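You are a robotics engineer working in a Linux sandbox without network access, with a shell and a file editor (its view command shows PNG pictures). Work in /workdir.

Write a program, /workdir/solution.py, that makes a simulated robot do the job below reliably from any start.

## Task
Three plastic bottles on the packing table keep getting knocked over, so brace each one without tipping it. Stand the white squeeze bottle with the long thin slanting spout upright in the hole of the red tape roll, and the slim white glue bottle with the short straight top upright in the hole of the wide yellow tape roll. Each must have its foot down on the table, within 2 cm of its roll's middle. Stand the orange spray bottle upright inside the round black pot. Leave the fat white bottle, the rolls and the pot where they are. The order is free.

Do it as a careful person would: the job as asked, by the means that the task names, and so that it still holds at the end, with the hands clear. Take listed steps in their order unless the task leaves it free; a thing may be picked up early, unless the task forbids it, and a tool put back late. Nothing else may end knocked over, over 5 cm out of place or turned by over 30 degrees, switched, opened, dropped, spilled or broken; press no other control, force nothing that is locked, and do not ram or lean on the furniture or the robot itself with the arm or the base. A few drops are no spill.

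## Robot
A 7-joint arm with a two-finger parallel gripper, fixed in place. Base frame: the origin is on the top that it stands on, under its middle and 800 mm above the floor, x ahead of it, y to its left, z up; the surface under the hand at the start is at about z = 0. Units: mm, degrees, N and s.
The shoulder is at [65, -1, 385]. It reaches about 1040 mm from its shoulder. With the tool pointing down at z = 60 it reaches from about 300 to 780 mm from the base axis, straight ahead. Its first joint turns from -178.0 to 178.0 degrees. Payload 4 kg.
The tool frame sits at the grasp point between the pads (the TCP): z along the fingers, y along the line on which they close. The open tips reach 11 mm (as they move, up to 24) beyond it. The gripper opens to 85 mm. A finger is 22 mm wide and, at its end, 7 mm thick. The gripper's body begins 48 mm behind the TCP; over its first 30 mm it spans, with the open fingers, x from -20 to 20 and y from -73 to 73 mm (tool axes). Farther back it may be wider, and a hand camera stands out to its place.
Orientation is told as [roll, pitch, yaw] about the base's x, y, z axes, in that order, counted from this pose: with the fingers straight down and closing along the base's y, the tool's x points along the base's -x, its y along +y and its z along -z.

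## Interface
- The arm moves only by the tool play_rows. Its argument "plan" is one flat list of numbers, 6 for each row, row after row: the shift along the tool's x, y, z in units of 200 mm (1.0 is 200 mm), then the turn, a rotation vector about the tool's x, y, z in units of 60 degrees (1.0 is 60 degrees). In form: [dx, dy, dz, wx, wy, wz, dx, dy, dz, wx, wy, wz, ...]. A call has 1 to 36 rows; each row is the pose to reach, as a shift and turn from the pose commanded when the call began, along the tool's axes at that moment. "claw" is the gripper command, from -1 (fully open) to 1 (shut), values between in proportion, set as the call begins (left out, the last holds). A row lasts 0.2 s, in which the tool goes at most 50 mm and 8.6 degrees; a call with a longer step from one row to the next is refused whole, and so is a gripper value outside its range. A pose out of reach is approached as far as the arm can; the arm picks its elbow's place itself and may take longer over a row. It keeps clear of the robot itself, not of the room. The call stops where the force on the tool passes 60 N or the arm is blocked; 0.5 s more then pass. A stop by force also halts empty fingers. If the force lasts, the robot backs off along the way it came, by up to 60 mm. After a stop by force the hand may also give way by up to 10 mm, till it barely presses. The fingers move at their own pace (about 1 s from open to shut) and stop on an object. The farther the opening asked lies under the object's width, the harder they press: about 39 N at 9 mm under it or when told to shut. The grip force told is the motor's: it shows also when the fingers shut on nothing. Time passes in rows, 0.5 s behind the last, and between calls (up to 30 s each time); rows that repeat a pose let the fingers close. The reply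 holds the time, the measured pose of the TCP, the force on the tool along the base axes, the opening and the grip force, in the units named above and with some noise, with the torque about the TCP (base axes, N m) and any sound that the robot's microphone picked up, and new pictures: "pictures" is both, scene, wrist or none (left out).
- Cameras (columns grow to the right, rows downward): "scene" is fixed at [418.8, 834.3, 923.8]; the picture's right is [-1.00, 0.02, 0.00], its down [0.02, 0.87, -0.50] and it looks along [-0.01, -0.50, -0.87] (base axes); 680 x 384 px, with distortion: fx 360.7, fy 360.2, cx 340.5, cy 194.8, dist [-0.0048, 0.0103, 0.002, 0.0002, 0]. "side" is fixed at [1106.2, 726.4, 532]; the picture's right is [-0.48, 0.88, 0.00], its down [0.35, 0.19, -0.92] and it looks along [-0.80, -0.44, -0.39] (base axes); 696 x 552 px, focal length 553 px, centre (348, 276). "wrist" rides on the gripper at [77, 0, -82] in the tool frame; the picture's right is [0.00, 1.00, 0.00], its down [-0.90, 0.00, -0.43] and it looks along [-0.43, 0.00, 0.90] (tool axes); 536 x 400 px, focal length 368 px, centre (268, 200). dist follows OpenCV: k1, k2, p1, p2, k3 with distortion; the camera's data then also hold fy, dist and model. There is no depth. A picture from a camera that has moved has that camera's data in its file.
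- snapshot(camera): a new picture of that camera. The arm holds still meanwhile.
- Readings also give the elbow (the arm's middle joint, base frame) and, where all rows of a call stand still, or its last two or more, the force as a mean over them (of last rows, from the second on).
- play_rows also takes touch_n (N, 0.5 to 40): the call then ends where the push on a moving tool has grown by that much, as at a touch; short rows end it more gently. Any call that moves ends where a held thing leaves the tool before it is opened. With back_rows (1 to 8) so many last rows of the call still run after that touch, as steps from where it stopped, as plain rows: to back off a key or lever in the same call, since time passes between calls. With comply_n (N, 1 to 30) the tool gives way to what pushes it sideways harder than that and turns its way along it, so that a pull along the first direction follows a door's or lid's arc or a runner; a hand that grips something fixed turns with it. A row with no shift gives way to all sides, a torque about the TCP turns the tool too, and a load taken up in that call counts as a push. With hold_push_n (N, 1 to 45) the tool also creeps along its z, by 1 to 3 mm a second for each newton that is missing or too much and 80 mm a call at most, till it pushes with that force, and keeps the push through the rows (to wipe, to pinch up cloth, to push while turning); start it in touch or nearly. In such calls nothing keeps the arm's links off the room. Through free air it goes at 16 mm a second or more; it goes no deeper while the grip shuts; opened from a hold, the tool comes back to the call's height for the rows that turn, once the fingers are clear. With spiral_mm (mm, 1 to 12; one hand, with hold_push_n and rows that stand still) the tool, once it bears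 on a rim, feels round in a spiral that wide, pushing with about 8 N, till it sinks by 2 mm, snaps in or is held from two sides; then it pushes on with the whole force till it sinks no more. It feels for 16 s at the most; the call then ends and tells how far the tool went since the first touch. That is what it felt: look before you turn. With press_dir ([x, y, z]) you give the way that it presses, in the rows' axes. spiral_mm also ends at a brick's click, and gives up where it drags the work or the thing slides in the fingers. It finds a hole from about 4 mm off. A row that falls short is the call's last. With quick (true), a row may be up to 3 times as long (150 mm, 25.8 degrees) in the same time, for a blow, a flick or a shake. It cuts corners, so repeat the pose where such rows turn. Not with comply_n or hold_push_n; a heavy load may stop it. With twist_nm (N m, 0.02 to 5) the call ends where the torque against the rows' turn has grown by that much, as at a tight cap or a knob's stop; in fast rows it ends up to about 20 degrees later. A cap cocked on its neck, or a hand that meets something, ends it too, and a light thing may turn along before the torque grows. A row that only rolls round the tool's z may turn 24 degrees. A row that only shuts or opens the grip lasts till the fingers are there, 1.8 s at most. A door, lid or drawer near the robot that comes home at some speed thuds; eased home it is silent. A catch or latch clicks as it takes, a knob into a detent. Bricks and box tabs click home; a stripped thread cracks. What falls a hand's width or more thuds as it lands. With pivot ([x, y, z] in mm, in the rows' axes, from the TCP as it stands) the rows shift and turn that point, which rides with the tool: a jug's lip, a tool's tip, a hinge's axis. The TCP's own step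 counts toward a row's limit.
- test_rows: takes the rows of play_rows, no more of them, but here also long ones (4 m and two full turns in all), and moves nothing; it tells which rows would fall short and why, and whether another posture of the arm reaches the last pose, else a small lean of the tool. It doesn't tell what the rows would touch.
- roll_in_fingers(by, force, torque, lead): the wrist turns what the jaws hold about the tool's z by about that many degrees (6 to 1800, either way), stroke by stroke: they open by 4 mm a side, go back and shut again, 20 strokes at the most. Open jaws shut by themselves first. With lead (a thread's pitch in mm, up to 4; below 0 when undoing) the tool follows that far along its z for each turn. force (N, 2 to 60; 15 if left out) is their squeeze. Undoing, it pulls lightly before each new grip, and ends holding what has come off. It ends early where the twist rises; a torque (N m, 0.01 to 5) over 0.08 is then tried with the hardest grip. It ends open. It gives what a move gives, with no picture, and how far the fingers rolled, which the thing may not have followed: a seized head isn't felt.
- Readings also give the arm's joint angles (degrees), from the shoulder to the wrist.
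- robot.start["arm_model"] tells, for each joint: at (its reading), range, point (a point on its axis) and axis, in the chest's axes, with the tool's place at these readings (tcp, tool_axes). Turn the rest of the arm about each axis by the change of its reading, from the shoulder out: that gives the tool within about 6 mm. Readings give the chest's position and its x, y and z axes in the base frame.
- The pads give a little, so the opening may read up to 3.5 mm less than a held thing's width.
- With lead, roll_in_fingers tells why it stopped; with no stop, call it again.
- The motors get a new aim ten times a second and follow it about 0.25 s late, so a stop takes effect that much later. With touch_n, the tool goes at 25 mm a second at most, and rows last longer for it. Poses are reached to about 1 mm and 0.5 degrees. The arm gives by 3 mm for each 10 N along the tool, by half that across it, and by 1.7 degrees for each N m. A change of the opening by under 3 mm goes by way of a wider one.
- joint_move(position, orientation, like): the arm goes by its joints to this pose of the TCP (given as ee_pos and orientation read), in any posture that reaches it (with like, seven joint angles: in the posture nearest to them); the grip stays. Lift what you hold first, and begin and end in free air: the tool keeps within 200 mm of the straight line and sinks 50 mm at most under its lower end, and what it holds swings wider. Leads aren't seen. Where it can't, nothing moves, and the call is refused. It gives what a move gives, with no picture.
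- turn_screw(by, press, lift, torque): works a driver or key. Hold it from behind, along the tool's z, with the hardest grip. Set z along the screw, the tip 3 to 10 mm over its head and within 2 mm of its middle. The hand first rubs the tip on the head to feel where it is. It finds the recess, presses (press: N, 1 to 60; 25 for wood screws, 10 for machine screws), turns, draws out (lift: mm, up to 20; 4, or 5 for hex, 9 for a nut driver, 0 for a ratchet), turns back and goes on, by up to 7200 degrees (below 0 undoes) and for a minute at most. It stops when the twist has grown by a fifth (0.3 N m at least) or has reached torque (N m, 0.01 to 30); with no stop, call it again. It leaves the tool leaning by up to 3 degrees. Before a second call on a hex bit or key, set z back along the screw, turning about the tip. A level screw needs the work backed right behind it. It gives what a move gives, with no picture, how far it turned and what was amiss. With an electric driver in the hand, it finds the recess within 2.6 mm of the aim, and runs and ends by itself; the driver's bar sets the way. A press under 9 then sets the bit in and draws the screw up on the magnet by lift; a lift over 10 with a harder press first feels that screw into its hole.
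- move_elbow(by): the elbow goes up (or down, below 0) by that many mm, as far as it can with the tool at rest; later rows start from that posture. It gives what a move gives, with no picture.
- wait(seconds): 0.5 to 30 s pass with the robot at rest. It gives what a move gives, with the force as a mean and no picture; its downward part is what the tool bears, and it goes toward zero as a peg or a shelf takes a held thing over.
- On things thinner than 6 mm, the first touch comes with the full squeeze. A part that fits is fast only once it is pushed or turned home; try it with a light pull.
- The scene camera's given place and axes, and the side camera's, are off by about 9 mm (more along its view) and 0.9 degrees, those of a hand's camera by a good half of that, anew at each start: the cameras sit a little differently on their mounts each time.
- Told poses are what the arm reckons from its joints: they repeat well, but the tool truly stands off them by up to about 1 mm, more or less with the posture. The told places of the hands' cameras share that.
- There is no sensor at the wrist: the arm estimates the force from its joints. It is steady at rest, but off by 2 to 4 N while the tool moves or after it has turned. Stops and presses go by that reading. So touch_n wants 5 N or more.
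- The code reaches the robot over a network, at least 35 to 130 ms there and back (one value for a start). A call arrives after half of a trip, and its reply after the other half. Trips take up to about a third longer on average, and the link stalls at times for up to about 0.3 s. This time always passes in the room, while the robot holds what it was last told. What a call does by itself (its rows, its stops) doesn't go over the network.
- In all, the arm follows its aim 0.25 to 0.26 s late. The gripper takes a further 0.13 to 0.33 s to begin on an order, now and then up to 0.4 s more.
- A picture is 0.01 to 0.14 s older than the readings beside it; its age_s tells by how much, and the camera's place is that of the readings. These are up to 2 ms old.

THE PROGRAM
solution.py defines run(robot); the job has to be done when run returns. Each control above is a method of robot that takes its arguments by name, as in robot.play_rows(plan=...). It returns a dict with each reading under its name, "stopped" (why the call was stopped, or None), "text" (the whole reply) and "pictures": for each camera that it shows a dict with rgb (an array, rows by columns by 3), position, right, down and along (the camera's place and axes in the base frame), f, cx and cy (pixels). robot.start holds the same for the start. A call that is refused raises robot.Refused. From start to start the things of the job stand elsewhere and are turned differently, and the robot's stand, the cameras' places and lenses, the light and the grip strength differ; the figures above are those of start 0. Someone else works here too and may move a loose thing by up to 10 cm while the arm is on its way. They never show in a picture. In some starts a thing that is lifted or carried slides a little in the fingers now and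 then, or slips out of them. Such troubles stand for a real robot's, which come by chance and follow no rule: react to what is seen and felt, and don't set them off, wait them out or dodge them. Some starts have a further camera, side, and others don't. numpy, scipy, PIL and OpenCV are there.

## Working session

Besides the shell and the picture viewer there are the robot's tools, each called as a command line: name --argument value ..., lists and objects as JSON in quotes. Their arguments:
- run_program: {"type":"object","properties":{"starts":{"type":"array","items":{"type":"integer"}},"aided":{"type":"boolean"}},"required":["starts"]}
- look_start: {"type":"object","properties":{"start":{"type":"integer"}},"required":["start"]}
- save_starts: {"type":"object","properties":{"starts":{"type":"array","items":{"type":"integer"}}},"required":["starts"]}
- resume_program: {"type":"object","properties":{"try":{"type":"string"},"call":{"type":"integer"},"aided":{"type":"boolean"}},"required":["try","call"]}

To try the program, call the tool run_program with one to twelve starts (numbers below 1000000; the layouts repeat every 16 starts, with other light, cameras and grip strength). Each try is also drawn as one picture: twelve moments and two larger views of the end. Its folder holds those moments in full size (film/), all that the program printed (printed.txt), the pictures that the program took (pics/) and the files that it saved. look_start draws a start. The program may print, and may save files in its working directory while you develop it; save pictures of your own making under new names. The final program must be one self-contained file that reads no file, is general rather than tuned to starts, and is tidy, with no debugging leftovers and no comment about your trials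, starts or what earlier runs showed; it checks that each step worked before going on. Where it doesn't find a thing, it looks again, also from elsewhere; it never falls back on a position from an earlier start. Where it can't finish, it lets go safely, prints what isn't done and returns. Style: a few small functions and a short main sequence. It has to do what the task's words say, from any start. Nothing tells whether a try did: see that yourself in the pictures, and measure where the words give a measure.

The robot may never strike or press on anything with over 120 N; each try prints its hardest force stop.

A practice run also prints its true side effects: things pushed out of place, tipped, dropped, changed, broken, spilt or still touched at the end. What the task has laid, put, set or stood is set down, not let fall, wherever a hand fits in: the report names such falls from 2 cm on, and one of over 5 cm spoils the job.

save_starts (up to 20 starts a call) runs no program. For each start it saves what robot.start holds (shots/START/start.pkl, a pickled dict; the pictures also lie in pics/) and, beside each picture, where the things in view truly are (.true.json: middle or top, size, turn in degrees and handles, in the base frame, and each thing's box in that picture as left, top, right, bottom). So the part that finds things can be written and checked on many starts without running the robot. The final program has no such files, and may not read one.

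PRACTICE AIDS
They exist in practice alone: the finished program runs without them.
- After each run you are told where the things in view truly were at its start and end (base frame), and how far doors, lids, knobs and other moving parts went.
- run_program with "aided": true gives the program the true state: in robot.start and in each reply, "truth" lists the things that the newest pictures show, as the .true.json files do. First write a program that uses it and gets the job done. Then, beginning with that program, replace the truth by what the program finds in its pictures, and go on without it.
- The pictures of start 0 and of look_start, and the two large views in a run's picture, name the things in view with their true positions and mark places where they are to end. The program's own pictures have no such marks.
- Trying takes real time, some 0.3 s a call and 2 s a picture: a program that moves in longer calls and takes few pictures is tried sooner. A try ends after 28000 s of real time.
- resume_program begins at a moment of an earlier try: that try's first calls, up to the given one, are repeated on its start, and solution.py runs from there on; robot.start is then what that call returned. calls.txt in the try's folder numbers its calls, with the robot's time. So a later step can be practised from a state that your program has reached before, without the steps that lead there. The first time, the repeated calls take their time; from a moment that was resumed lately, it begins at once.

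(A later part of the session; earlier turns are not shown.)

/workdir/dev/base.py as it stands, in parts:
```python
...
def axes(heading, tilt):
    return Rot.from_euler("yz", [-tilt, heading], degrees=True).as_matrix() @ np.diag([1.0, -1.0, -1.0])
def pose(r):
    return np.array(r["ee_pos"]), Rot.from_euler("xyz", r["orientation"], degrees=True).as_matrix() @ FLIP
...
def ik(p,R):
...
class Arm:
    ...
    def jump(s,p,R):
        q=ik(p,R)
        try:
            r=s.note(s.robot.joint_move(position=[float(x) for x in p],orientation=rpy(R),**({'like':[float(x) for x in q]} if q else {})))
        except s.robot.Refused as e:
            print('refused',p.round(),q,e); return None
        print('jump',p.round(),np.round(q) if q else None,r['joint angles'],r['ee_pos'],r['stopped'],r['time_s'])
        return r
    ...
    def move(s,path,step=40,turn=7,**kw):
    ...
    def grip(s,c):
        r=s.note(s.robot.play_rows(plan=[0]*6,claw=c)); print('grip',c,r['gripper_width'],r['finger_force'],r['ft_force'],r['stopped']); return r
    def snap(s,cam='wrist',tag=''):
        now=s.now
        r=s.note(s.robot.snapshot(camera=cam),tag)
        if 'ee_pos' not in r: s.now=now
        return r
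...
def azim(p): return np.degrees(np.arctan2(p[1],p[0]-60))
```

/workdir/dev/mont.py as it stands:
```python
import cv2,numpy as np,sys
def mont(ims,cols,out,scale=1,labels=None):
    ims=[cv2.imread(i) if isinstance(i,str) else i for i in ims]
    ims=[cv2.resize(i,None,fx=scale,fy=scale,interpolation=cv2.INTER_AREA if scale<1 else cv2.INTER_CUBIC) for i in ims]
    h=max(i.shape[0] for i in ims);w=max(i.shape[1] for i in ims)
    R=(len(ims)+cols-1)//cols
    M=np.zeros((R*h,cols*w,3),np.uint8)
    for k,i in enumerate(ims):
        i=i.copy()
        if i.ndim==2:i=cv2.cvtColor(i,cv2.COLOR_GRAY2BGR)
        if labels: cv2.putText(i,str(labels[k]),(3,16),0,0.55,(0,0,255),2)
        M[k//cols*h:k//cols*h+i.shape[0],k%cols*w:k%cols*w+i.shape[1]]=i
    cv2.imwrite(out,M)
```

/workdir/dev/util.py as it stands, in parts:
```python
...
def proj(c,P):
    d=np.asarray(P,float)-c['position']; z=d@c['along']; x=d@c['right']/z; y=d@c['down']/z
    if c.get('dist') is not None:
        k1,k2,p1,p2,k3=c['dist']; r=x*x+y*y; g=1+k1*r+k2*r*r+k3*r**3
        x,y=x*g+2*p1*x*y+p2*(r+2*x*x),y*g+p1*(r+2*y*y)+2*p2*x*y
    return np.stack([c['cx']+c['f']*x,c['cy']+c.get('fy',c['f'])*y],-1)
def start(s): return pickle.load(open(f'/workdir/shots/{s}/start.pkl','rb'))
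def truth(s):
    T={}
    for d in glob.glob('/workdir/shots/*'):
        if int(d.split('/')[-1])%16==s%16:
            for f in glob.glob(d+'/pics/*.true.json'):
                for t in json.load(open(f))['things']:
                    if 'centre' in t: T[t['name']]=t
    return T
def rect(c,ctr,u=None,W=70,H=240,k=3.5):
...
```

View /workdir/v/a.png

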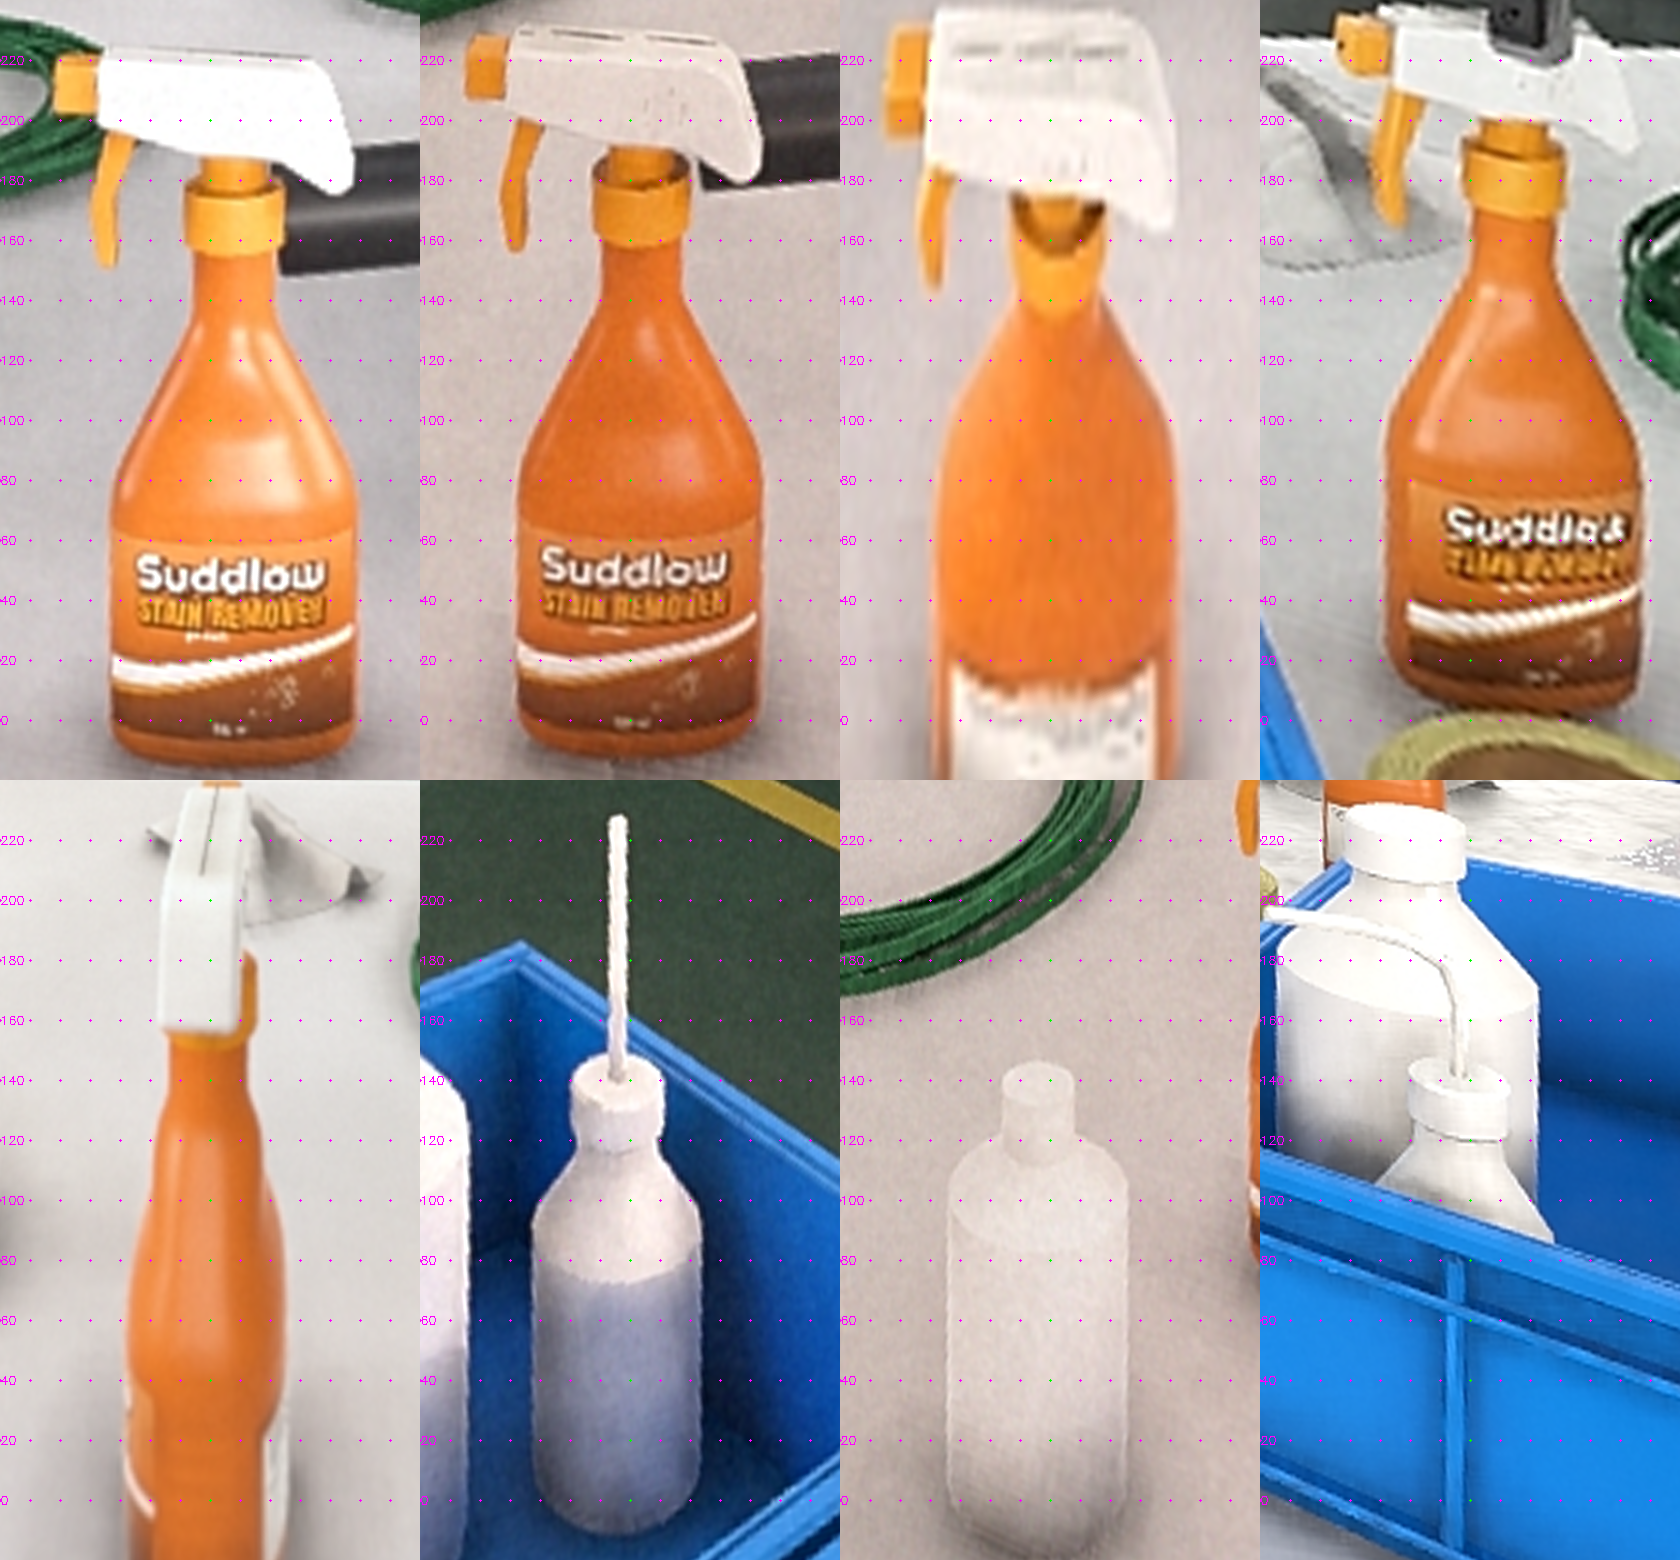

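save_starts --starts '[20,21,22,23,24,25,26,27,28,29,30,31,37,39,40,41,43,44,45,46]'

```text
shots/20: start.pkl, pics/000_scene.true.json, pics/000_wrist.true.json, pics/000_side.true.json
shots/21: start.pkl, pics/000_scene.true.json, pics/000_wrist.true.json, pics/000_side.true.json
shots/22: start.pkl, pics/000_scene.true.json, pics/000_wrist.true.json, pics/000_side.true.json
shots/23: start.pkl, pics/000_scene.true.json, pics/000_wrist.true.json, pics/000_side.true.json
shots/24: start.pkl, pics/000_scene.true.json, pics/000_wrist.true.json, pics/000_side.true.json
shots/25: start.pkl, pics/000_scene.true.json, pics/000_wrist.true.json, pics/000_side.true.json
shots/26: start.pkl, pics/000_scene.true.json, pics/000_wrist.true.json, pics/000_side.true.json
shots/27: start.pkl, pics/000_scene.true.json, pics/000_wrist.true.json, pics/000_side.true.json
shots/28: start.pkl, pics/000_scene.true.json, pics/000_wrist.true.json, pics/000_side.true.json
shots/29: start.pkl, pics/000_scene.true.json, pics/000_wrist.true.json, pics/000_side.true.json
shots/30: start.pkl, pics/000_scene.true.json, pics/000_wrist.true.json, pics/000_side.true.json
shots/31: start.pkl, pics/000_scene.true.json, pics/000_wrist.true.json, pics/000_side.true.json
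shots/37: start.pkl, pics/000_scene.true.json, pics/000_wrist.true.json, pics/000_side.true.json
shots/39: start.pkl, pics/000_scene.true.json, pics/000_wrist.true.json, pics/000_side.true.json
shots/40: start.pkl, pics/000_scene.true.json, pics/000_wrist.true.json, pics/000_side.true.json
shots/41: start.pkl, pics/000_scene.true.json, pics/000_wrist.true.json, pics/000_side.true.json
shots/43: start.pkl, pics/000_scene.true.json, pics/000_wrist.true.json, pics/000_side.true.json
shots/44: start.pkl, pics/000_scene.true.json, pics/000_wrist.true.json, pics/000_side.true.json
shots/45: start.pkl, pics/000_scene.true.json, pics/000_wrist.true.json, pics/000_side.true.json
shots/46: start.pkl, pics/000_scene.true.json, pics/000_wrist.true.json, pics/000_side.true.json
```

```bash
cd /workdir/dev; python -c "
from util import *
for s in range(16):
    T=truth(s);print(s,{n[:9]:[int(x) for x in T[n]['centre'][:2]] if n in T else None for n in ['wash bottle','glue bottle','small spray bottle','tape roll','roll of packing tape','slop pot','hand coder']})
out=[]
for d in glob.glob('../shots/*'):
    s=int(d.split('/')[-1]);S=start(s)
    if 'side' not in S['pictures']: print('no side',s);continue
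    c=S['pictures']['side'];d=np.array(S['ee_pos'])+[0,0,100]-c['position']
    uv=proj(c,np.array(S['ee_pos'])+[0,0,220])
    if uv[1]>0: out.append((s,c['f']/(d@c['along']),abs(d[1])/np.linalg.norm(d),abs(d[0])/np.linalg.norm(d)))
ims=[]
for k,u in ((2,[-1,0,0]),(3,[0,1,0])):
  for o in sorted(out,key=lambda o:-o[k]**8*o[1])[:2]:
    print(o);S=start(o[0]);c=dict(S['pictures']['side']);c['position']=c['position']-[0,0,S['ee_pos'][2]]
    ims.append(rect(c,S['ee_pos'],np.array(u),W=120,H=380,k=2))
mont(ims,4,'../v/a.png')
"
```

```text
0 {'wash bott': [454, 670], 'glue bott': [767, 197], 'small spr': [612, 169], 'tape roll': [231, 405], 'roll of p': [441, 407], 'slop pot': [198, 247], 'hand code': [404, 148]}
1 {'wash bott': [454, 812], 'glue bott': [774, 79], 'small spr': [747, 372], 'tape roll': [279, 646], 'roll of p': [462, 384], 'slop pot': [199, 286], 'hand code': [404, 289]}
2 {'wash bott': [524, 670], 'glue bott': [630, 55], 'small spr': [920, 243], 'tape roll': [556, 254], 'roll of p': [749, 265], 'slop pot': [252, 444], 'hand code': [474, 148]}
3 {'wash bott': [489, 705], 'glue bott': [958, 80], 'small spr': [891, 454], 'tape roll': [285, 540], 'roll of p': [445, 318], 'slop pot': [242, 211], 'hand code': [439, 183]}
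4 {'wash bott': [454, 670], 'glue bott': [692, 316], 'small spr': [651, 156], 'tape roll': [399, 393], 'roll of p': [553, 290], 'slop pot': [5, 297], 'hand code': [404, 148]}
5 {'wash bott': [418, 705], 'glue bott': [793, 81], 'small spr': [654, 294], 'tape roll': [366, 477], 'roll of p': [532, 228], 'slop pot': [149, 312], 'hand code': [368, 183]}
6 {'wash bott': [418, 705], 'glue bott': [725, 173], 'small spr': [778, 436], 'tape roll': [307, 542], 'roll of p': [401, 446], 'slop pot': [133, 368], 'hand code': [368, 183]}
7 {'wash bott': [418, 705], 'glue bott': [613, 96], 'small spr': [743, 122], 'tape roll': [274, 515], 'roll of p': [552, 237], 'slop pot': None, 'hand code': [368, 183]}
8 {'wash bott': [489, 635], 'glue bott': [754, 65], 'small spr': [854, 157], 'tape roll': [307, 436], 'roll of p': [540, 310], 'slop pot': [252, 223], 'hand code': [439, 113]}
9 {'wash bott': [489, 635], 'glue bott': [653, 40], 'small spr': [849, 46], 'tape roll': [223, 332], 'roll of p': [478, 216], 'slop pot': [300, 488], 'hand code': [439, 113]}
10 {'wash bott': [454, 670], 'glue bott': [945, 17], 'small spr': [743, 350], 'tape roll': [313, 503], 'roll of p': [538, 210], 'slop pot': [184, 410], 'hand code': [404, 148]}
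11 {'wash bott': [489, 705], 'glue bott': [600, 48], 'small spr': [668, 205], 'tape roll': None, 'roll of p': [783, 267], 'slop pot': None, 'hand code': [439, 183]}
12 {'wash bott': [489, 635], 'glue bott': [752, 157], 'small spr': [857, 348], 'tape roll': [267, 200], 'roll of p': [545, 199], 'slop pot': [385, 405], 'hand code': [439, 113]}
13 {'wash bott': [454, 741], 'glue bott': [798, 155], 'small spr': [780, 298], 'tape roll': [390, 552], 'roll of p': [502, 362], 'slop pot': [24, 376], 'hand code': [404, 219]}
14 {'wash bott': [795, 153], 'glue bott': [572, -536], 'small spr': [873, -286], 'tape roll': [619, -37], 'roll of p': [542, -367], 'slop pot': [411, 57], 'hand code': [390, -181]}
15 {'wash bott': [454, 670], 'glue bott': [561, 48], 'small spr': [771, 228], 'tape roll': [347, 411], 'roll of p': [619, 227], 'slop pot': [182, 265], 'hand code': [404, 148]}
(44, np.float64(0.9769512239176141), np.float64(0.9994088912426362), np.float64(0.021161689708698774))
(45, np.float64(0.6812665305877423), np.float64(0.9680658947166882), np.float64(0.250568513115346))
(29, np.float64(0.5011312326753202), np.float64(0.06888700755504525), np.float64(0.982506227999811))
(0, np.float64(0.5554380097093817), np.float64(0.2559437615370147), np.float64(0.9596955590673372))
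```

View /workdir/v/a.png

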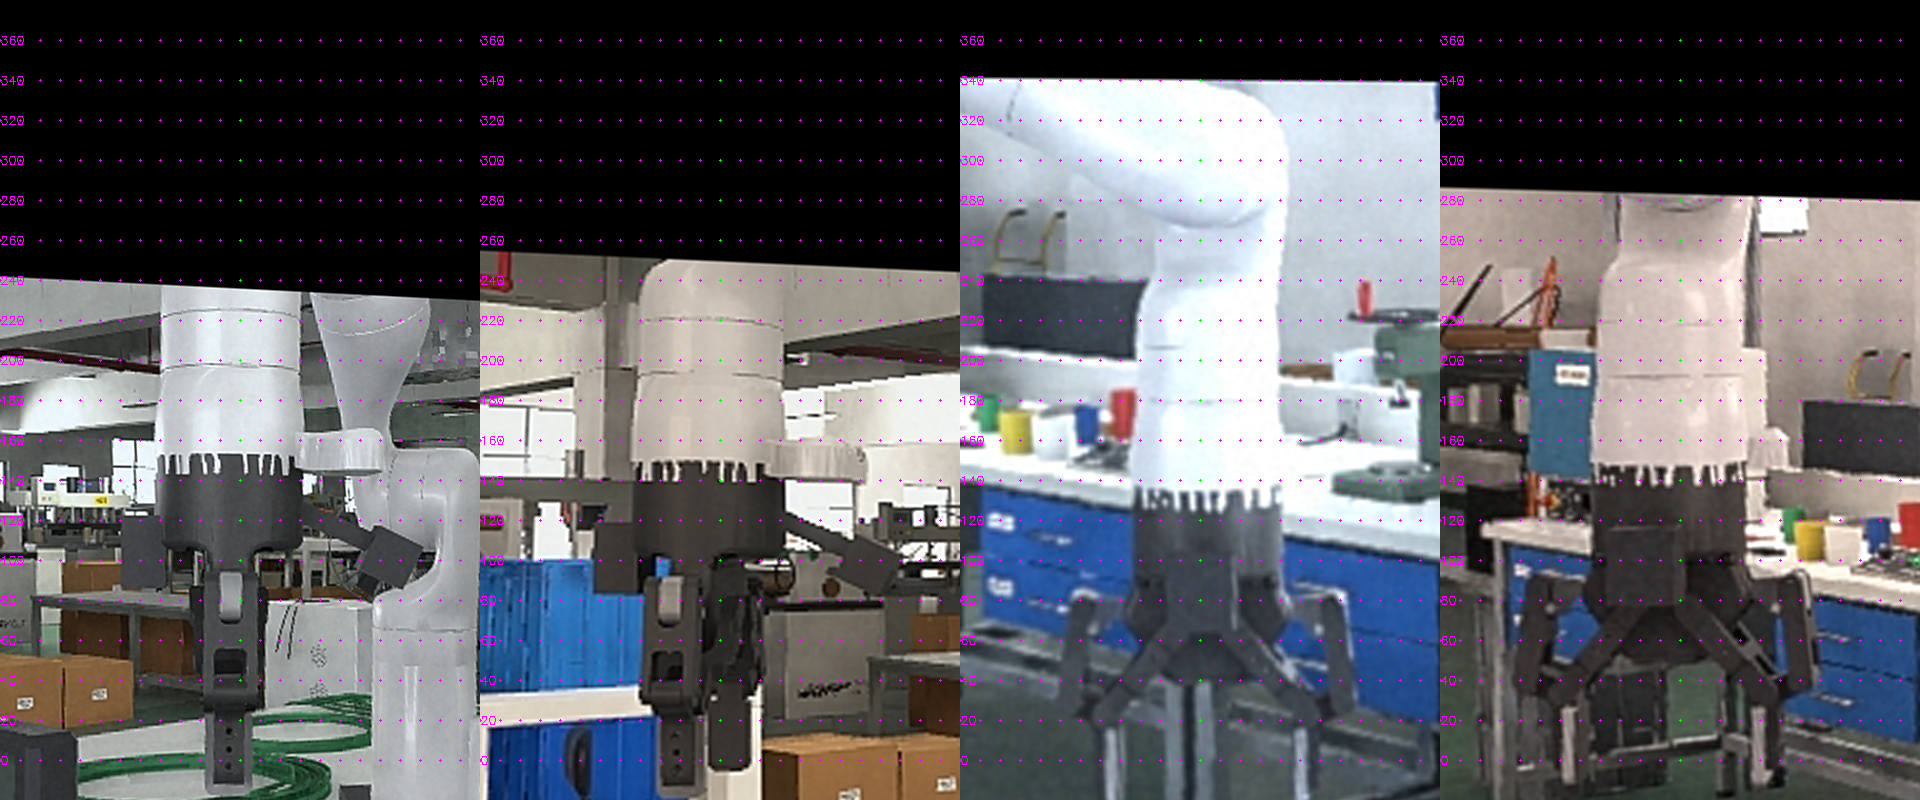

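```bash
cd /workdir; cat > dev/aided.py <<'E'
def ring(z, r, wide=None, x=0.0):
    a = np.linspace(0, 2*np.pi, 32, endpoint=False)
    return np.c_[x + r*np.cos(a), (wide or r)*np.sin(a), np.full(32, z)]
def lathe(*rings):
    return [np.vstack([ring(*a), ring(*b)]) for a, b in zip(rings, rings[1:])]
def slab(half, *outline):
    return [np.array([(x, y, z) for x, z in outline for y in (-half, half)], float)]
SHAPES = {
 'wash': lathe((0,28),(84,28),(110,13),(116,13))+lathe((116,16),(130,16))+slab(3,(-3,130),(3,130),(3,162),(-3,164))+slab(3,(3,162),(-3,164),(20,179),(21,173))+slab(3,(20,179),(21,173),(68,183),(67,188)),
 'glue': lathe((0,30),(98,30),(116,11),(119,11))+lathe((119,12),(135,12)),
 'spray': lathe((0,41,26),(80,41,26),(142,13.5),(163,13.5))+lathe((163,16.5),(180,16.5))+slab(6,(37,156),(45,156),(46,172),(39,200),(30,200))+slab(11,(44,201),(44,225),(-28,224),(-41,190),(-36,180),(-15,190))+slab(8,(44,207),(58,207),(58,223),(44,223)),
 'fat': lathe((0,47),(128,47),(165,19),(172,19))+lathe((172,22),(190,22)),
 'red': lathe((0,50),(48,50)), 'yellow': lathe((0,55),(50,55)), 'pot': lathe((0,55),(100,64)),
 'coder': [np.array([(x,y,z) for x in(-25,25) for y in np.linspace(-111,111,12) for z in (120,205)],float)],
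 'tray': [np.array([(x,y,z) for x,y in (a,b) for z in (60,115)],float) for a,b in (((-135,-200),(135,-200)),((135,-200),(135,200)),((135,200),(-135,200)),((-135,200),(-135,-200)))],
}
def cloud(parts):
    out=[]
    for p in parts:
        n=int(np.ptp(p,axis=0).max()/4)+2
        t=np.linspace(0,1,n)[:,None,None,None]
        out.append((p[None,:,None]*t+p[None,None]*(1-t)).reshape(-1,3))
    out=np.vstack(out)
    return out[np.unique((out/6).round(),axis=0,return_index=True)[1]]
CLOUD={k:cloud(v) for k,v in SHAPES.items()}
def Rz(a): return Rot.from_euler('z',a,degrees=True).as_matrix()
def gap(P,p,R,w):
    q=(P-p)@R; q[:,1]=abs(q[:,1]); q=q[(q[:,0]>-90)&(q[:,1]<110)&(q[:,2]<60)]
    if not len(q): return 30
    h=w/2; dz=np.sqrt(57.5**2-(h-5.5)**2)-44
    B=np.array([[-11,11,h,h+7,dz-27,dz+11],[-14,14,h,h+16,dz-40,dz-18],[-20,20,h+2,h+31,-60,dz-28],[-20,20,0,73,-95,-50],[-58,0,0,23,-125,-85],[0,98,0,23,-125,-80],[-38,76,0,40,-260,-85],[-50,50,0,50,-360,-260]])
    d=np.maximum(np.maximum(B[:,None,0::2]-q,q-B[:,None,1::2]),0)
    return min(30,np.linalg.norm(d,axis=-1).min())
JOB={'spray':('pot',152,50,4),'glue':('yellow',GLUEZ,GLUEW,0),'wash':('red',122,60,0)}
def plan(W,b):
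    tgt,gz,w,floor=JOB[b]
    P={k:CLOUD[k]@Rz(y).T+p for k,(p,y) in W.items()}
    others=np.vstack([v for k,v in P.items() if k!=b]); others=others[others[:,2]>gz-45]
    best=None
    for tilt in (45,52,60,67,75,82):
        res=[]
        for site,own in ((W[b][0],P[b]),(W[tgt][0]+[0,0,floor],None)):
            opts=[]
            for dh in range(-120,121,10):
                R=axes(azim(site)+dh,tilt); p=site+[0,0,gz]-4*R[:,2]
                back=p-90*R[:,2]
                if not all(ik(x,R) for x in (p,back,p+[0,0,250],back+[0,0,200])): continue
                g=min(gap(others,x,R,w) for x in (p,(p+back)/2,back))
                go=30 if own is None else min(gap(own,x,R,w) for x in (p,p-20*R[:,2],p-45*R[:,2]))
                opts.append((-60/(g+.5)-30/(go+.5)-abs(dh)/40,dh,g,go,p,R))
            res.append(max(opts,key=lambda o:o[0]) if opts else None)
        if None in res: continue
        s=res[0][0]+res[1][0]-abs(tilt-62)/20
        if best is None or s>best[0]: best=(s,tilt,res)
    print('plan',b,round(best[0],1),best[1],[np.round(r[:4],1) for r in best[2]])
    return best
NAMES={'wash':'wash bottle','glue':'glue bottle','spray':'small spray bottle','red':'tape roll','yellow':'roll of packing tape','pot':'slop pot','coder':'hand coder'}
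def update(W,T):
    for k,n in NAMES.items():
        t=T.get(n)
        if t and 'centre' in t:
            y=t['yaw']+(180 if k in('wash','spray') else 0)
            new=np.array(t['centre'][:2]+[t['foot_top_z'][0]])-Rz(y)[:,0]*{'wash':20,'spray':8.5}.get(k,0)
            if k in W and np.linalg.norm(new-W[k][0])>3: print('   moved',k,W[k][0].round(),new.round(),'tilt',t['tilt'],'yaw',y)
            W[k]=(new,y)
def run(robot):
    a=Arm(robot); W={}
    L=min(LAY,key=lambda T:np.linalg.norm(np.subtract(T['glue bottle']['centre'],a.T['glue bottle']['centre'])))
    update(W,L); update(W,a.T)
    y=W['wash'][1]-185
    W['fat']=(W['wash'][0]+Rz(y)@[35,-92,0],0); W['tray']=(W['wash'][0]+Rz(y)@[109,-96,-8],y-135)
    def see(tag,b=None):
        a.T={}; a.snap(tag=tag); update(W,a.T)
        a.log[-1]['W']=dict(W); a.log[-1]['now']=a.now
        if b: print('   HELD',tag,(W[b][0]-a.now['ee_pos']).round(),a.T[NAMES[b]]['tilt'],a.now['gripper_width'],[l for l in a.now['text'].split('\n') if 'ound' in l or 'hear' in l])
    p,R=pose(a.now); a.move([(p+[0,0,150],R)])
    todo=list(JOB)
    while todo:
        b=max(todo,key=lambda b:plan(W,b)[0]+(3 if b=='spray' else 0)); todo.remove(b)
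        tgt,gz,w,floor=JOB[b]; print('=====',b)
        for k in range(3):
            old=W[b][0]
            s,tilt,(pk,pl)=plan(W,b); p,R=pk[4:]; back=p-90*R[:,2]
            if not a.jump(back+[0,0,200],R): return
            see(b+' high')
            if np.linalg.norm(old-W[b][0])>3: continue
            a.move([(back,R)],claw=1-2*w/85); see(b+' pre')
            if np.linalg.norm(old-W[b][0])<3:
                a.move([(p,R)],step=15); see(b+' at')
                if np.linalg.norm(old-W[b][0])<3: break
            a.move([(back,R),(back+[0,0,200],R)])
        a.grip(1); see(b+' shut',b)
        a.move([(p+[0,0,30],R)],step=10); see(b+' up',b)
        a.move([(p+[0,0,245],R)],step=25); see(b+' top',b)
        q,Q=pl[4:]; t0=W[tgt][0]
        a.move([(q+[0,0,245],Q)],step=30,turn=6); see(b+' over',b)
        q=q+W[tgt][0]-t0; t0=W[tgt][0]
        a.move([(q+[0,0,120 if b=='spray' else 70],Q)],step=25); see(b+' low',b)
        q=q+W[tgt][0]-t0
        if a.now['gripper_width']<10: print('LOST'); a.move([(q+[0,0,245],Q)]); continue
        a.move([(q+[0,0,120 if b=='spray' else 70],Q)],step=25)
        a.move([(q-[0,0,6],Q)],step=10,touch_n=7); see(b+' down',b)
        a.grip(1-2*w/85); q=pose(a.now)[0]
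        a.move([(q-90*Q[:,2],Q)],step=15); see(b+' back',b)
        a.move([(q-90*Q[:,2]+[0,0,200],Q)]); see(b+' done')
    pickle.dump(a.log,open('log.pkl','wb'))
E
cd dev; python -c "
from util import *
N=['wash bottle','glue bottle','small spray bottle','tape roll','roll of packing tape','slop pot','hand coder']
print('LAY=',[{n:{k:t[k] for k in ('centre','yaw','foot_top_z','tilt')} for n,t in truth(s).items() if n in N} for s in range(16)])" > lay.py; cd ..; (cat dev/base.py dev/lay.py; echo "GLUEZ,GLUEW=82,85"; cat dev/aided.py) > solution.py; time python -c "
from solution import *
for s in (0,1,2,3,4,6,8,10,12):
    W={};update(W,LAY[s]);y=W['wash'][1]-185
    W['fat']=(W['wash'][0]+Rz(y)@[35,-92,0],0); W['tray']=(W['wash'][0]+Rz(y)@[109,-96,-8],y-135)
    print(s)
    for b in JOB: plan(W,b)
"
```

```text
0
plan spray -12.0 82 [array([ -6.8, -60. ,  30. ,   8.6]), array([ -4.2, -50. ,  30. ,  30. ])]
plan glue -10.4 60 [array([-5.7, 60. , 30. , 12.7]), array([ -4.6, -20. ,  19. ,  30. ])]
plan wash -70.9 52 [array([-66.5, -60. ,  11.6,   0. ]), array([ -4., -40.,  30.,  30.])]
1
plan spray -11.8 75 [array([ -7. , -50. ,  30. ,   7.4]), array([ -4.2, -50. ,  30. ,  30. ])]
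plan glue -12.4 52 [array([-4.3,  0. , 30. , 12.6]), array([  -7.6, -100. ,   14. ,   30. ])]
plan wash -125.1 60 [array([-122.1,    0. ,    0. ,   13.8]), array([-3.,  0., 30., 30.])]
2
plan spray -18.7 75 [array([-14.1, -10. ,   8.5,   3.7]), array([ -4., -40.,  30.,  30.])]
plan glue -11.7 60 [array([-6.5, 90. , 30. , 12.7]), array([-5.1, 40. , 19. , 30. ])]
plan wash -71.5 52 [array([-66.3, -50. ,  11.4,   0. ]), array([ -4.7, -70. ,  30. ,  30. ])]
3
plan spray -14.0 75 [array([-9.2, 20. , 30. ,  4. ]), array([ -4.2, -50. ,  30. ,  30. ])]
plan glue -10.9 60 [array([-4.3,  0. , 30. , 12.6]), array([  -6.6, -100. ,   19. ,   30. ])]
plan wash -70.8 60 [array([-67.3, -50. ,   9.5,   0. ]), array([ -3.5, -20. ,  30. ,  30. ])]
4
plan spray -12.1 82 [array([-6.9, 50. , 30. ,  7.6]), array([ -4.2, -50. ,  30. ,  30. ])]
plan glue -127.4 60 [array([-122.3,    0. ,    0. ,   12.6]), array([ -5. , -40. ,  19.2,  30. ])]
plan wash -70.7 52 [array([-66.5, -60. ,  11.6,   0. ]), array([ -3.7, -30. ,  30. ,  30. ])]
6
plan spray -14.1 75 [array([-9.5, 30. , 30. ,  3.9]), array([ -4., -40.,  30.,  30.])]
plan glue -9.5 45 [array([-4.3,  0. , 30. , 12.1]), array([ -4.3, -10. ,  19.3,  30. ])]
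plan wash -70.9 60 [array([-67.6, -60. ,   9.3,   0. ]), array([ -3.2, -10. ,  30. ,  30. ])]
8
plan spray -11.3 82 [array([ -6.1, -30. ,  30. ,   8.5]), array([ -4.2, -50. ,  30. ,  30. ])]
plan glue -9.9 60 [array([-5. , 30. , 30. , 12.6]), array([ -4.8, -30. ,  19. ,  30. ])]
plan wash -43.7 75 [array([-39.1, -60. ,   1.6,   2.7]), array([ -4., -40.,  30.,  30.])]
10
plan spray -14.0 82 [array([-9.1, 50. , 30. ,  4.6]), array([ -4., -40.,  30.,  30.])]
plan glue -10.1 60 [array([-4.2,  0. , 30. , 12.7]), array([ -5.8, -70. ,  19. ,  30. ])]
plan wash -70.4 45 [array([-66.6, -50. ,  10.7,   0. ]), array([-3.,  0., 30., 30.])]
12
plan spray -14.9 75 [array([-10.5,  20. ,  14. ,   4.6]), array([ -3.7, -30. ,  30. ,  30. ])]
plan glue -10.7 60 [array([ -5.1, -30. ,  29. ,  12.7]), array([ -5.5, -60. ,  19.1,  30. ])]
plan wash -44.2 75 [array([-39.1, -60. ,   1.6,   2.7]), array([ -4.5, -60. ,  30. ,  30. ])]
real	0m8.995s
user	0m8.985s
sys	0m0.105s
```

```bash
cd /workdir; python - <<'E'
s=open('dev/aided.py').read()
i=s.index('def gap');j=s.index('JOB=')
s=s[:i]+'''def gap(P,p,R,w):
    q=(P-p)@R; q[:,1]=abs(q[:,1]); q=q[(q[:,0]>-90)&(q[:,1]<105)&(q[:,2]<55)]
    if not len(q): return 30
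    h=w/2; dz=np.sqrt(57.5**2-(h-5.5)**2)-44; k=1.25*dz-87.6
    L=np.array([[h+3.5,dz+8,h+3.5,dz-26,3.5,-11,11],[h+9,dz-5,h+9,dz-30,4.5,-9,9],[h+8,dz-30,h+26,dz-40,6,-14,14],[h+26,dz-40,62,k,6,-14,14],[62,k,30,-84,7,-14,14],
      [h+8,dz-33,13,-78,6.5,-20,20],[0,-85,22,-85,20,-24,24],[0,-103,5,-103,19,-58,0],[0,-103,5,-103,19,62,98],[0,-120,1,-120,14,0,70],[0,-130,0,-280,38,-38,38],[0,-300,0,-320,50,-48,48]])[:,None]
    a,d=q[:,1:]-L[...,:2],L[...,2:4]-L[...,:2]
    t=np.clip((a*d).sum(-1)/(d*d).sum(-1),0,1)
    side=np.linalg.norm(a-t[...,None]*d,axis=-1)-L[...,4]
    return min(30,np.hypot(side.clip(0),np.maximum(L[...,5]-q[:,0],q[:,0]-L[...,6]).clip(0)).min())
'''+s[j:]
open('dev/aided.py','w').write(s)
E
(cat dev/base.py dev/lay.py; echo "GLUEZ,GLUEW=82,85"; cat dev/aided.py) > solution.py; time python -c "
from solution import *
W={};update(W,LAY[1]);y=W['wash'][1]-185
W['fat']=(W['wash'][0]+Rz(y)@[35,-92,0],0); W['tray']=(W['wash'][0]+Rz(y)@[109,-96,-8],y-135)
P={k:CLOUD[k]@Rz(y).T+p for k,(p,y) in W.items()}
for gz,w,dep in((123,48,10),(150,30,10)):
  print(gz,w,dep)
  for tilt in (45,52,60,67,75,82):
    o=[]
    for h in range(-10,61,7):
        R=axes(h,tilt);p=W['wash'][0]+[0,0,gz]-dep*R[:,2]
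        g=[min(gap(P[k],p-b*R[:,2],R,w) for b in (0,20,45,80)) for k in ('fat','wash','tray')]
        o.append('%d:%2d/%2d/%2d%s'%(h,*g,('*' if ik(p,R) else '+' if ik(p+[35,-107,0],R) else '-' if ik(p+[0,-142,0],R) else ' ')))
    print(tilt,'  '.join(o))
"
```

```text
123 48 10
45 -10:18/ 0/22   -3:17/ 0/22-  4:15/ 0/21+  11:14/ 0/22+  18:14/ 0/21+  25:10/ 0/21+  32: 4/ 0/20+  39: 1/ 0/20*  46: 0/ 0/21*  53: 0/ 0/22*  60: 0/ 2/24*
52 -10:17/ 0/18   -3:17/ 0/18-  4:16/ 0/18+  11:14/ 0/18+  18:14/ 0/18+  25: 8/ 0/19+  32: 3/ 0/20*  39: 0/ 0/20*  46: 0/ 2/21*  53: 0/ 6/22*  60: 0/ 8/23*
60 -10:18/ 0/14   -3:17/ 0/13-  4:16/ 0/13+  11:15/ 0/12+  18:13/ 0/12+  25: 6/ 0/14*  32: 0/ 0/16*  39: 0/ 5/18*  46: 0/ 8/18*  53: 0/ 8/18*  60: 0/ 8/18*
67 -10:18/ 5/10   -3:18/ 4/10-  4:17/ 4/ 6+  11:15/ 4/ 0+  18:13/ 5/ 0+  25: 5/ 6/ 2*  32: 0/ 8/ 5*  39: 0/ 8/ 5*  46: 0/ 8/ 5*  53: 0/ 8/ 5*  60: 0/ 8/ 5*
75 -10:19/ 8/ 5   -3:18/ 8/ 5-  4:17/ 8/ 1+  11:16/ 8/ 0+  18:12/ 8/ 0+  25: 5/ 8/ 0*  32: 0/ 8/ 0*  39: 0/ 8/ 0*  46: 0/ 8/ 0*  53: 0/ 8/ 0*  60: 0/ 8/ 0*
82 -10:19/ 8/ 2   -3:19/ 8/ 1-  4:17/ 8/ 0-  11:16/ 8/ 0+  18:12/ 8/ 0+  25: 5/ 8/ 0*  32: 0/ 8/ 0*  39: 0/ 8/ 0*  46: 0/ 8/ 0*  53: 0/ 8/ 0*  60: 0/ 8/ 0*
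150 30 10
45 -10:30/ 0/30   -3:30/ 0/30-  4:30/ 0/30+  11:30/ 0/30+  18:29/ 0/30+  25:26/ 0/30+  32:21/ 0/30+  39:15/ 0/30*  46: 7/ 0/30*  53: 0/ 0/30*  60: 0/ 0/30*
52 -10:30/ 0/30   -3:30/ 0/30-  4:30/ 0/30+  11:30/ 0/30+  18:28/ 0/30+  25:27/ 0/30+  32:22/ 0/30*  39:15/ 0/30*  46: 7/ 0/30*  53: 0/ 0/30*  60: 0/ 0/30*
60 -10:30/ 0/30   -3:30/ 0/30-  4:29/ 0/30+  11:29/ 0/30+  18:28/ 0/30+  25:26/ 0/30*  32:22/ 0/30*  39:16/ 0/30*  46: 7/ 0/30*  53: 0/ 0/30*  60: 0/ 0/30*
67 -10:30/ 0/30   -3:29/ 0/30-  4:29/ 0/28+  11:28/ 0/26+  18:27/ 0/26+  25:24/ 0/27*  32:19/ 0/30*  39:14/ 0/30*  46: 9/ 0/30*  53: 0/ 0/30*  60: 0/ 1/30*
75 -10:29/ 0/28   -3:29/ 0/19-  4:29/ 0/13+  11:28/ 0/11+  18:26/ 0/11+  25:21/ 0/12*  32:15/ 0/15*  39:11/ 0/15*  46: 5/ 0/16*  53: 0/ 0/15*  60: 0/ 3/15*
82 -10:28/ 3/21   -3:29/ 3/11-  4:29/ 3/ 0+  11:27/ 3/ 0+  18:23/ 3/ 0+  25:18/ 1/ 0*  32:13/ 1/ 1*  39: 7/ 1/ 1*  46: 1/ 2/ 2*  53: 0/ 3/ 1*  60: 0/ 6/ 1*
real	0m3.205s
user	0m2.666s
sys	0m0.140s
```

```bash
cd /workdir; python - <<'E'
s=open('dev/aided.py').read()
s=s.replace("'wash':('red',122,60,0)}","'wash':('red',126,48,0)}\nDEP={'spray':12,'glue':6 if GLUEZ<100 else 10,'wash':14}")
s=s.replace("for tilt in (45,52,60,67,75,82):","for tilt in (45,52,60,64,67,70,75,82):").replace("range(-120,121,10)","range(-120,121,5 if own is not None else 10)").replace("p=site+[0,0,gz]-4*R[:,2]","p=site+[0,0,gz]-DEP[b]*R[:,2]")
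s=s.replace("[0,-85,22,-85,20,-24,24]","[0,-68,10,-85,20,-20,20],[0,-95,22,-90,18,-22,22]")
open('dev/aided.py','w').write(s)
E
(cat dev/base.py dev/lay.py; echo "GLUEZ,GLUEW=82,85"; cat dev/aided.py) > solution.py; time python -c "
from solution import *
for s in (0,1,2,3,4,6,8,10,12):
    W={};update(W,LAY[s]);y=W['wash'][1]-185
    W['fat']=(W['wash'][0]+Rz(y)@[35,-92,0],0); W['tray']=(W['wash'][0]+Rz(y)@[109,-96,-8],y-135)
    print(s)
    for b in JOB: plan(W,b)
"
```

```text
0
plan spray -11.5 70 [array([ -6.9, -65. ,  30. ,   8.5]), array([ -4.2, -50. ,  30. ,  30. ])]
plan glue -10.2 60 [array([-5.6, 55. , 30. , 12.7]), array([ -4.4, -20. ,  19.7,  30. ])]
plan wash -14.3 70 [array([-10. , -60. ,  11.6,   8.1]), array([ -4., -40.,  30.,  30.])]
1
plan spray -11.2 70 [array([ -6.6, -50. ,  30. ,   8.5]), array([ -4.2, -50. ,  30. ,  30. ])]
plan glue -12.0 52 [array([-4.3,  0. , 30. , 12.6]), array([  -7.2, -100. ,   15.6,   30. ])]
plan wash -16.8 67 [array([-13.6, -35. ,   6.1,   8. ]), array([-3.,  0., 30., 30.])]
2
plan spray -12.8 82 [array([ -7.9, -20. ,  30. ,   5. ]), array([ -4., -40.,  30.,  30.])]
plan glue -11.3 64 [array([-6.2, 80. , 30. , 12.6]), array([-4.9, 40. , 19.8, 30. ])]
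plan wash -14.9 70 [array([ -9.8, -55. ,  11.6,   8.1]), array([ -4.7, -70. ,  30. ,  30. ])]
3
plan spray -14.0 82 [array([-8.8,  5. , 18.7,  5. ]), array([ -4.2, -50. ,  30. ,  30. ])]
plan glue -10.6 64 [array([-4.3,  0. , 30. , 12.6]), array([ -6.2, -90. ,  19.7,  30. ])]
plan wash -14.4 67 [array([-10.7, -55. ,  12.5,   5.9]), array([ -3.5, -20. ,  30. ,  30. ])]
4
plan spray -12.2 82 [array([-7. , 45. , 24.1,  8.2]), array([ -4.2, -50. ,  30. ,  30. ])]
plan glue -127.2 64 [array([-122.3,    0. ,    0. ,   12.6]), array([ -4.9, -40. ,  20.4,  30. ])]
plan wash -14.1 70 [array([-10. , -60. ,  11.6,   8.1]), array([ -3.7, -30. ,  30. ,  30. ])]
6
plan spray -10.0 70 [array([-5.6, 15. , 30. ,  8.6]), array([ -4., -40.,  30.,  30.])]
plan glue -9.3 64 [array([-4.8, 20. , 30. , 12.6]), array([ -4.4, -20. ,  19.9,  30. ])]
plan wash -14.1 70 [array([-10.1, -60. ,  11.2,   8. ]), array([ -3.5, -20. ,  28.7,  30. ])]
8
plan spray -11.1 75 [array([ -6.3, -40. ,  30. ,   8.5]), array([ -4.2, -50. ,  30. ,  30. ])]
plan glue -9.7 60 [array([-4.9, 25. , 30. , 12.6]), array([ -4.7, -30. ,  19.8,  30. ])]
plan wash -13.9 70 [array([ -9.8, -60. ,  12. ,   8. ]), array([ -3.7, -30. ,  30. ,  30. ])]
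10
plan spray -12.5 82 [array([-7.6, 45. , 30. ,  6.2]), array([ -4., -40.,  30.,  30.])]
plan glue -9.8 60 [array([-4.2,  0. , 30. , 12.7]), array([ -5.4, -60. ,  19.8,  30. ])]
plan wash -14.8 70 [array([-10. , -60. ,  11.6,   8.1]), array([-4.5, 60. , 30. , 30. ])]
12
plan spray -10.3 70 [array([-6.2, 35. , 30. ,  8.5]), array([ -3.7, -30. ,  30. ,  30. ])]
plan glue -10.5 60 [array([ -5. , -30. ,  30. ,  12.7]), array([ -5.4, -60. ,  19.8,  30. ])]
plan wash -14.4 70 [array([ -9.8, -60. ,  12. ,   8. ]), array([ -4.2, -50. ,  30. ,  30. ])]
real	0m43.327s
user	0m42.244s
sys	0m0.088s
```

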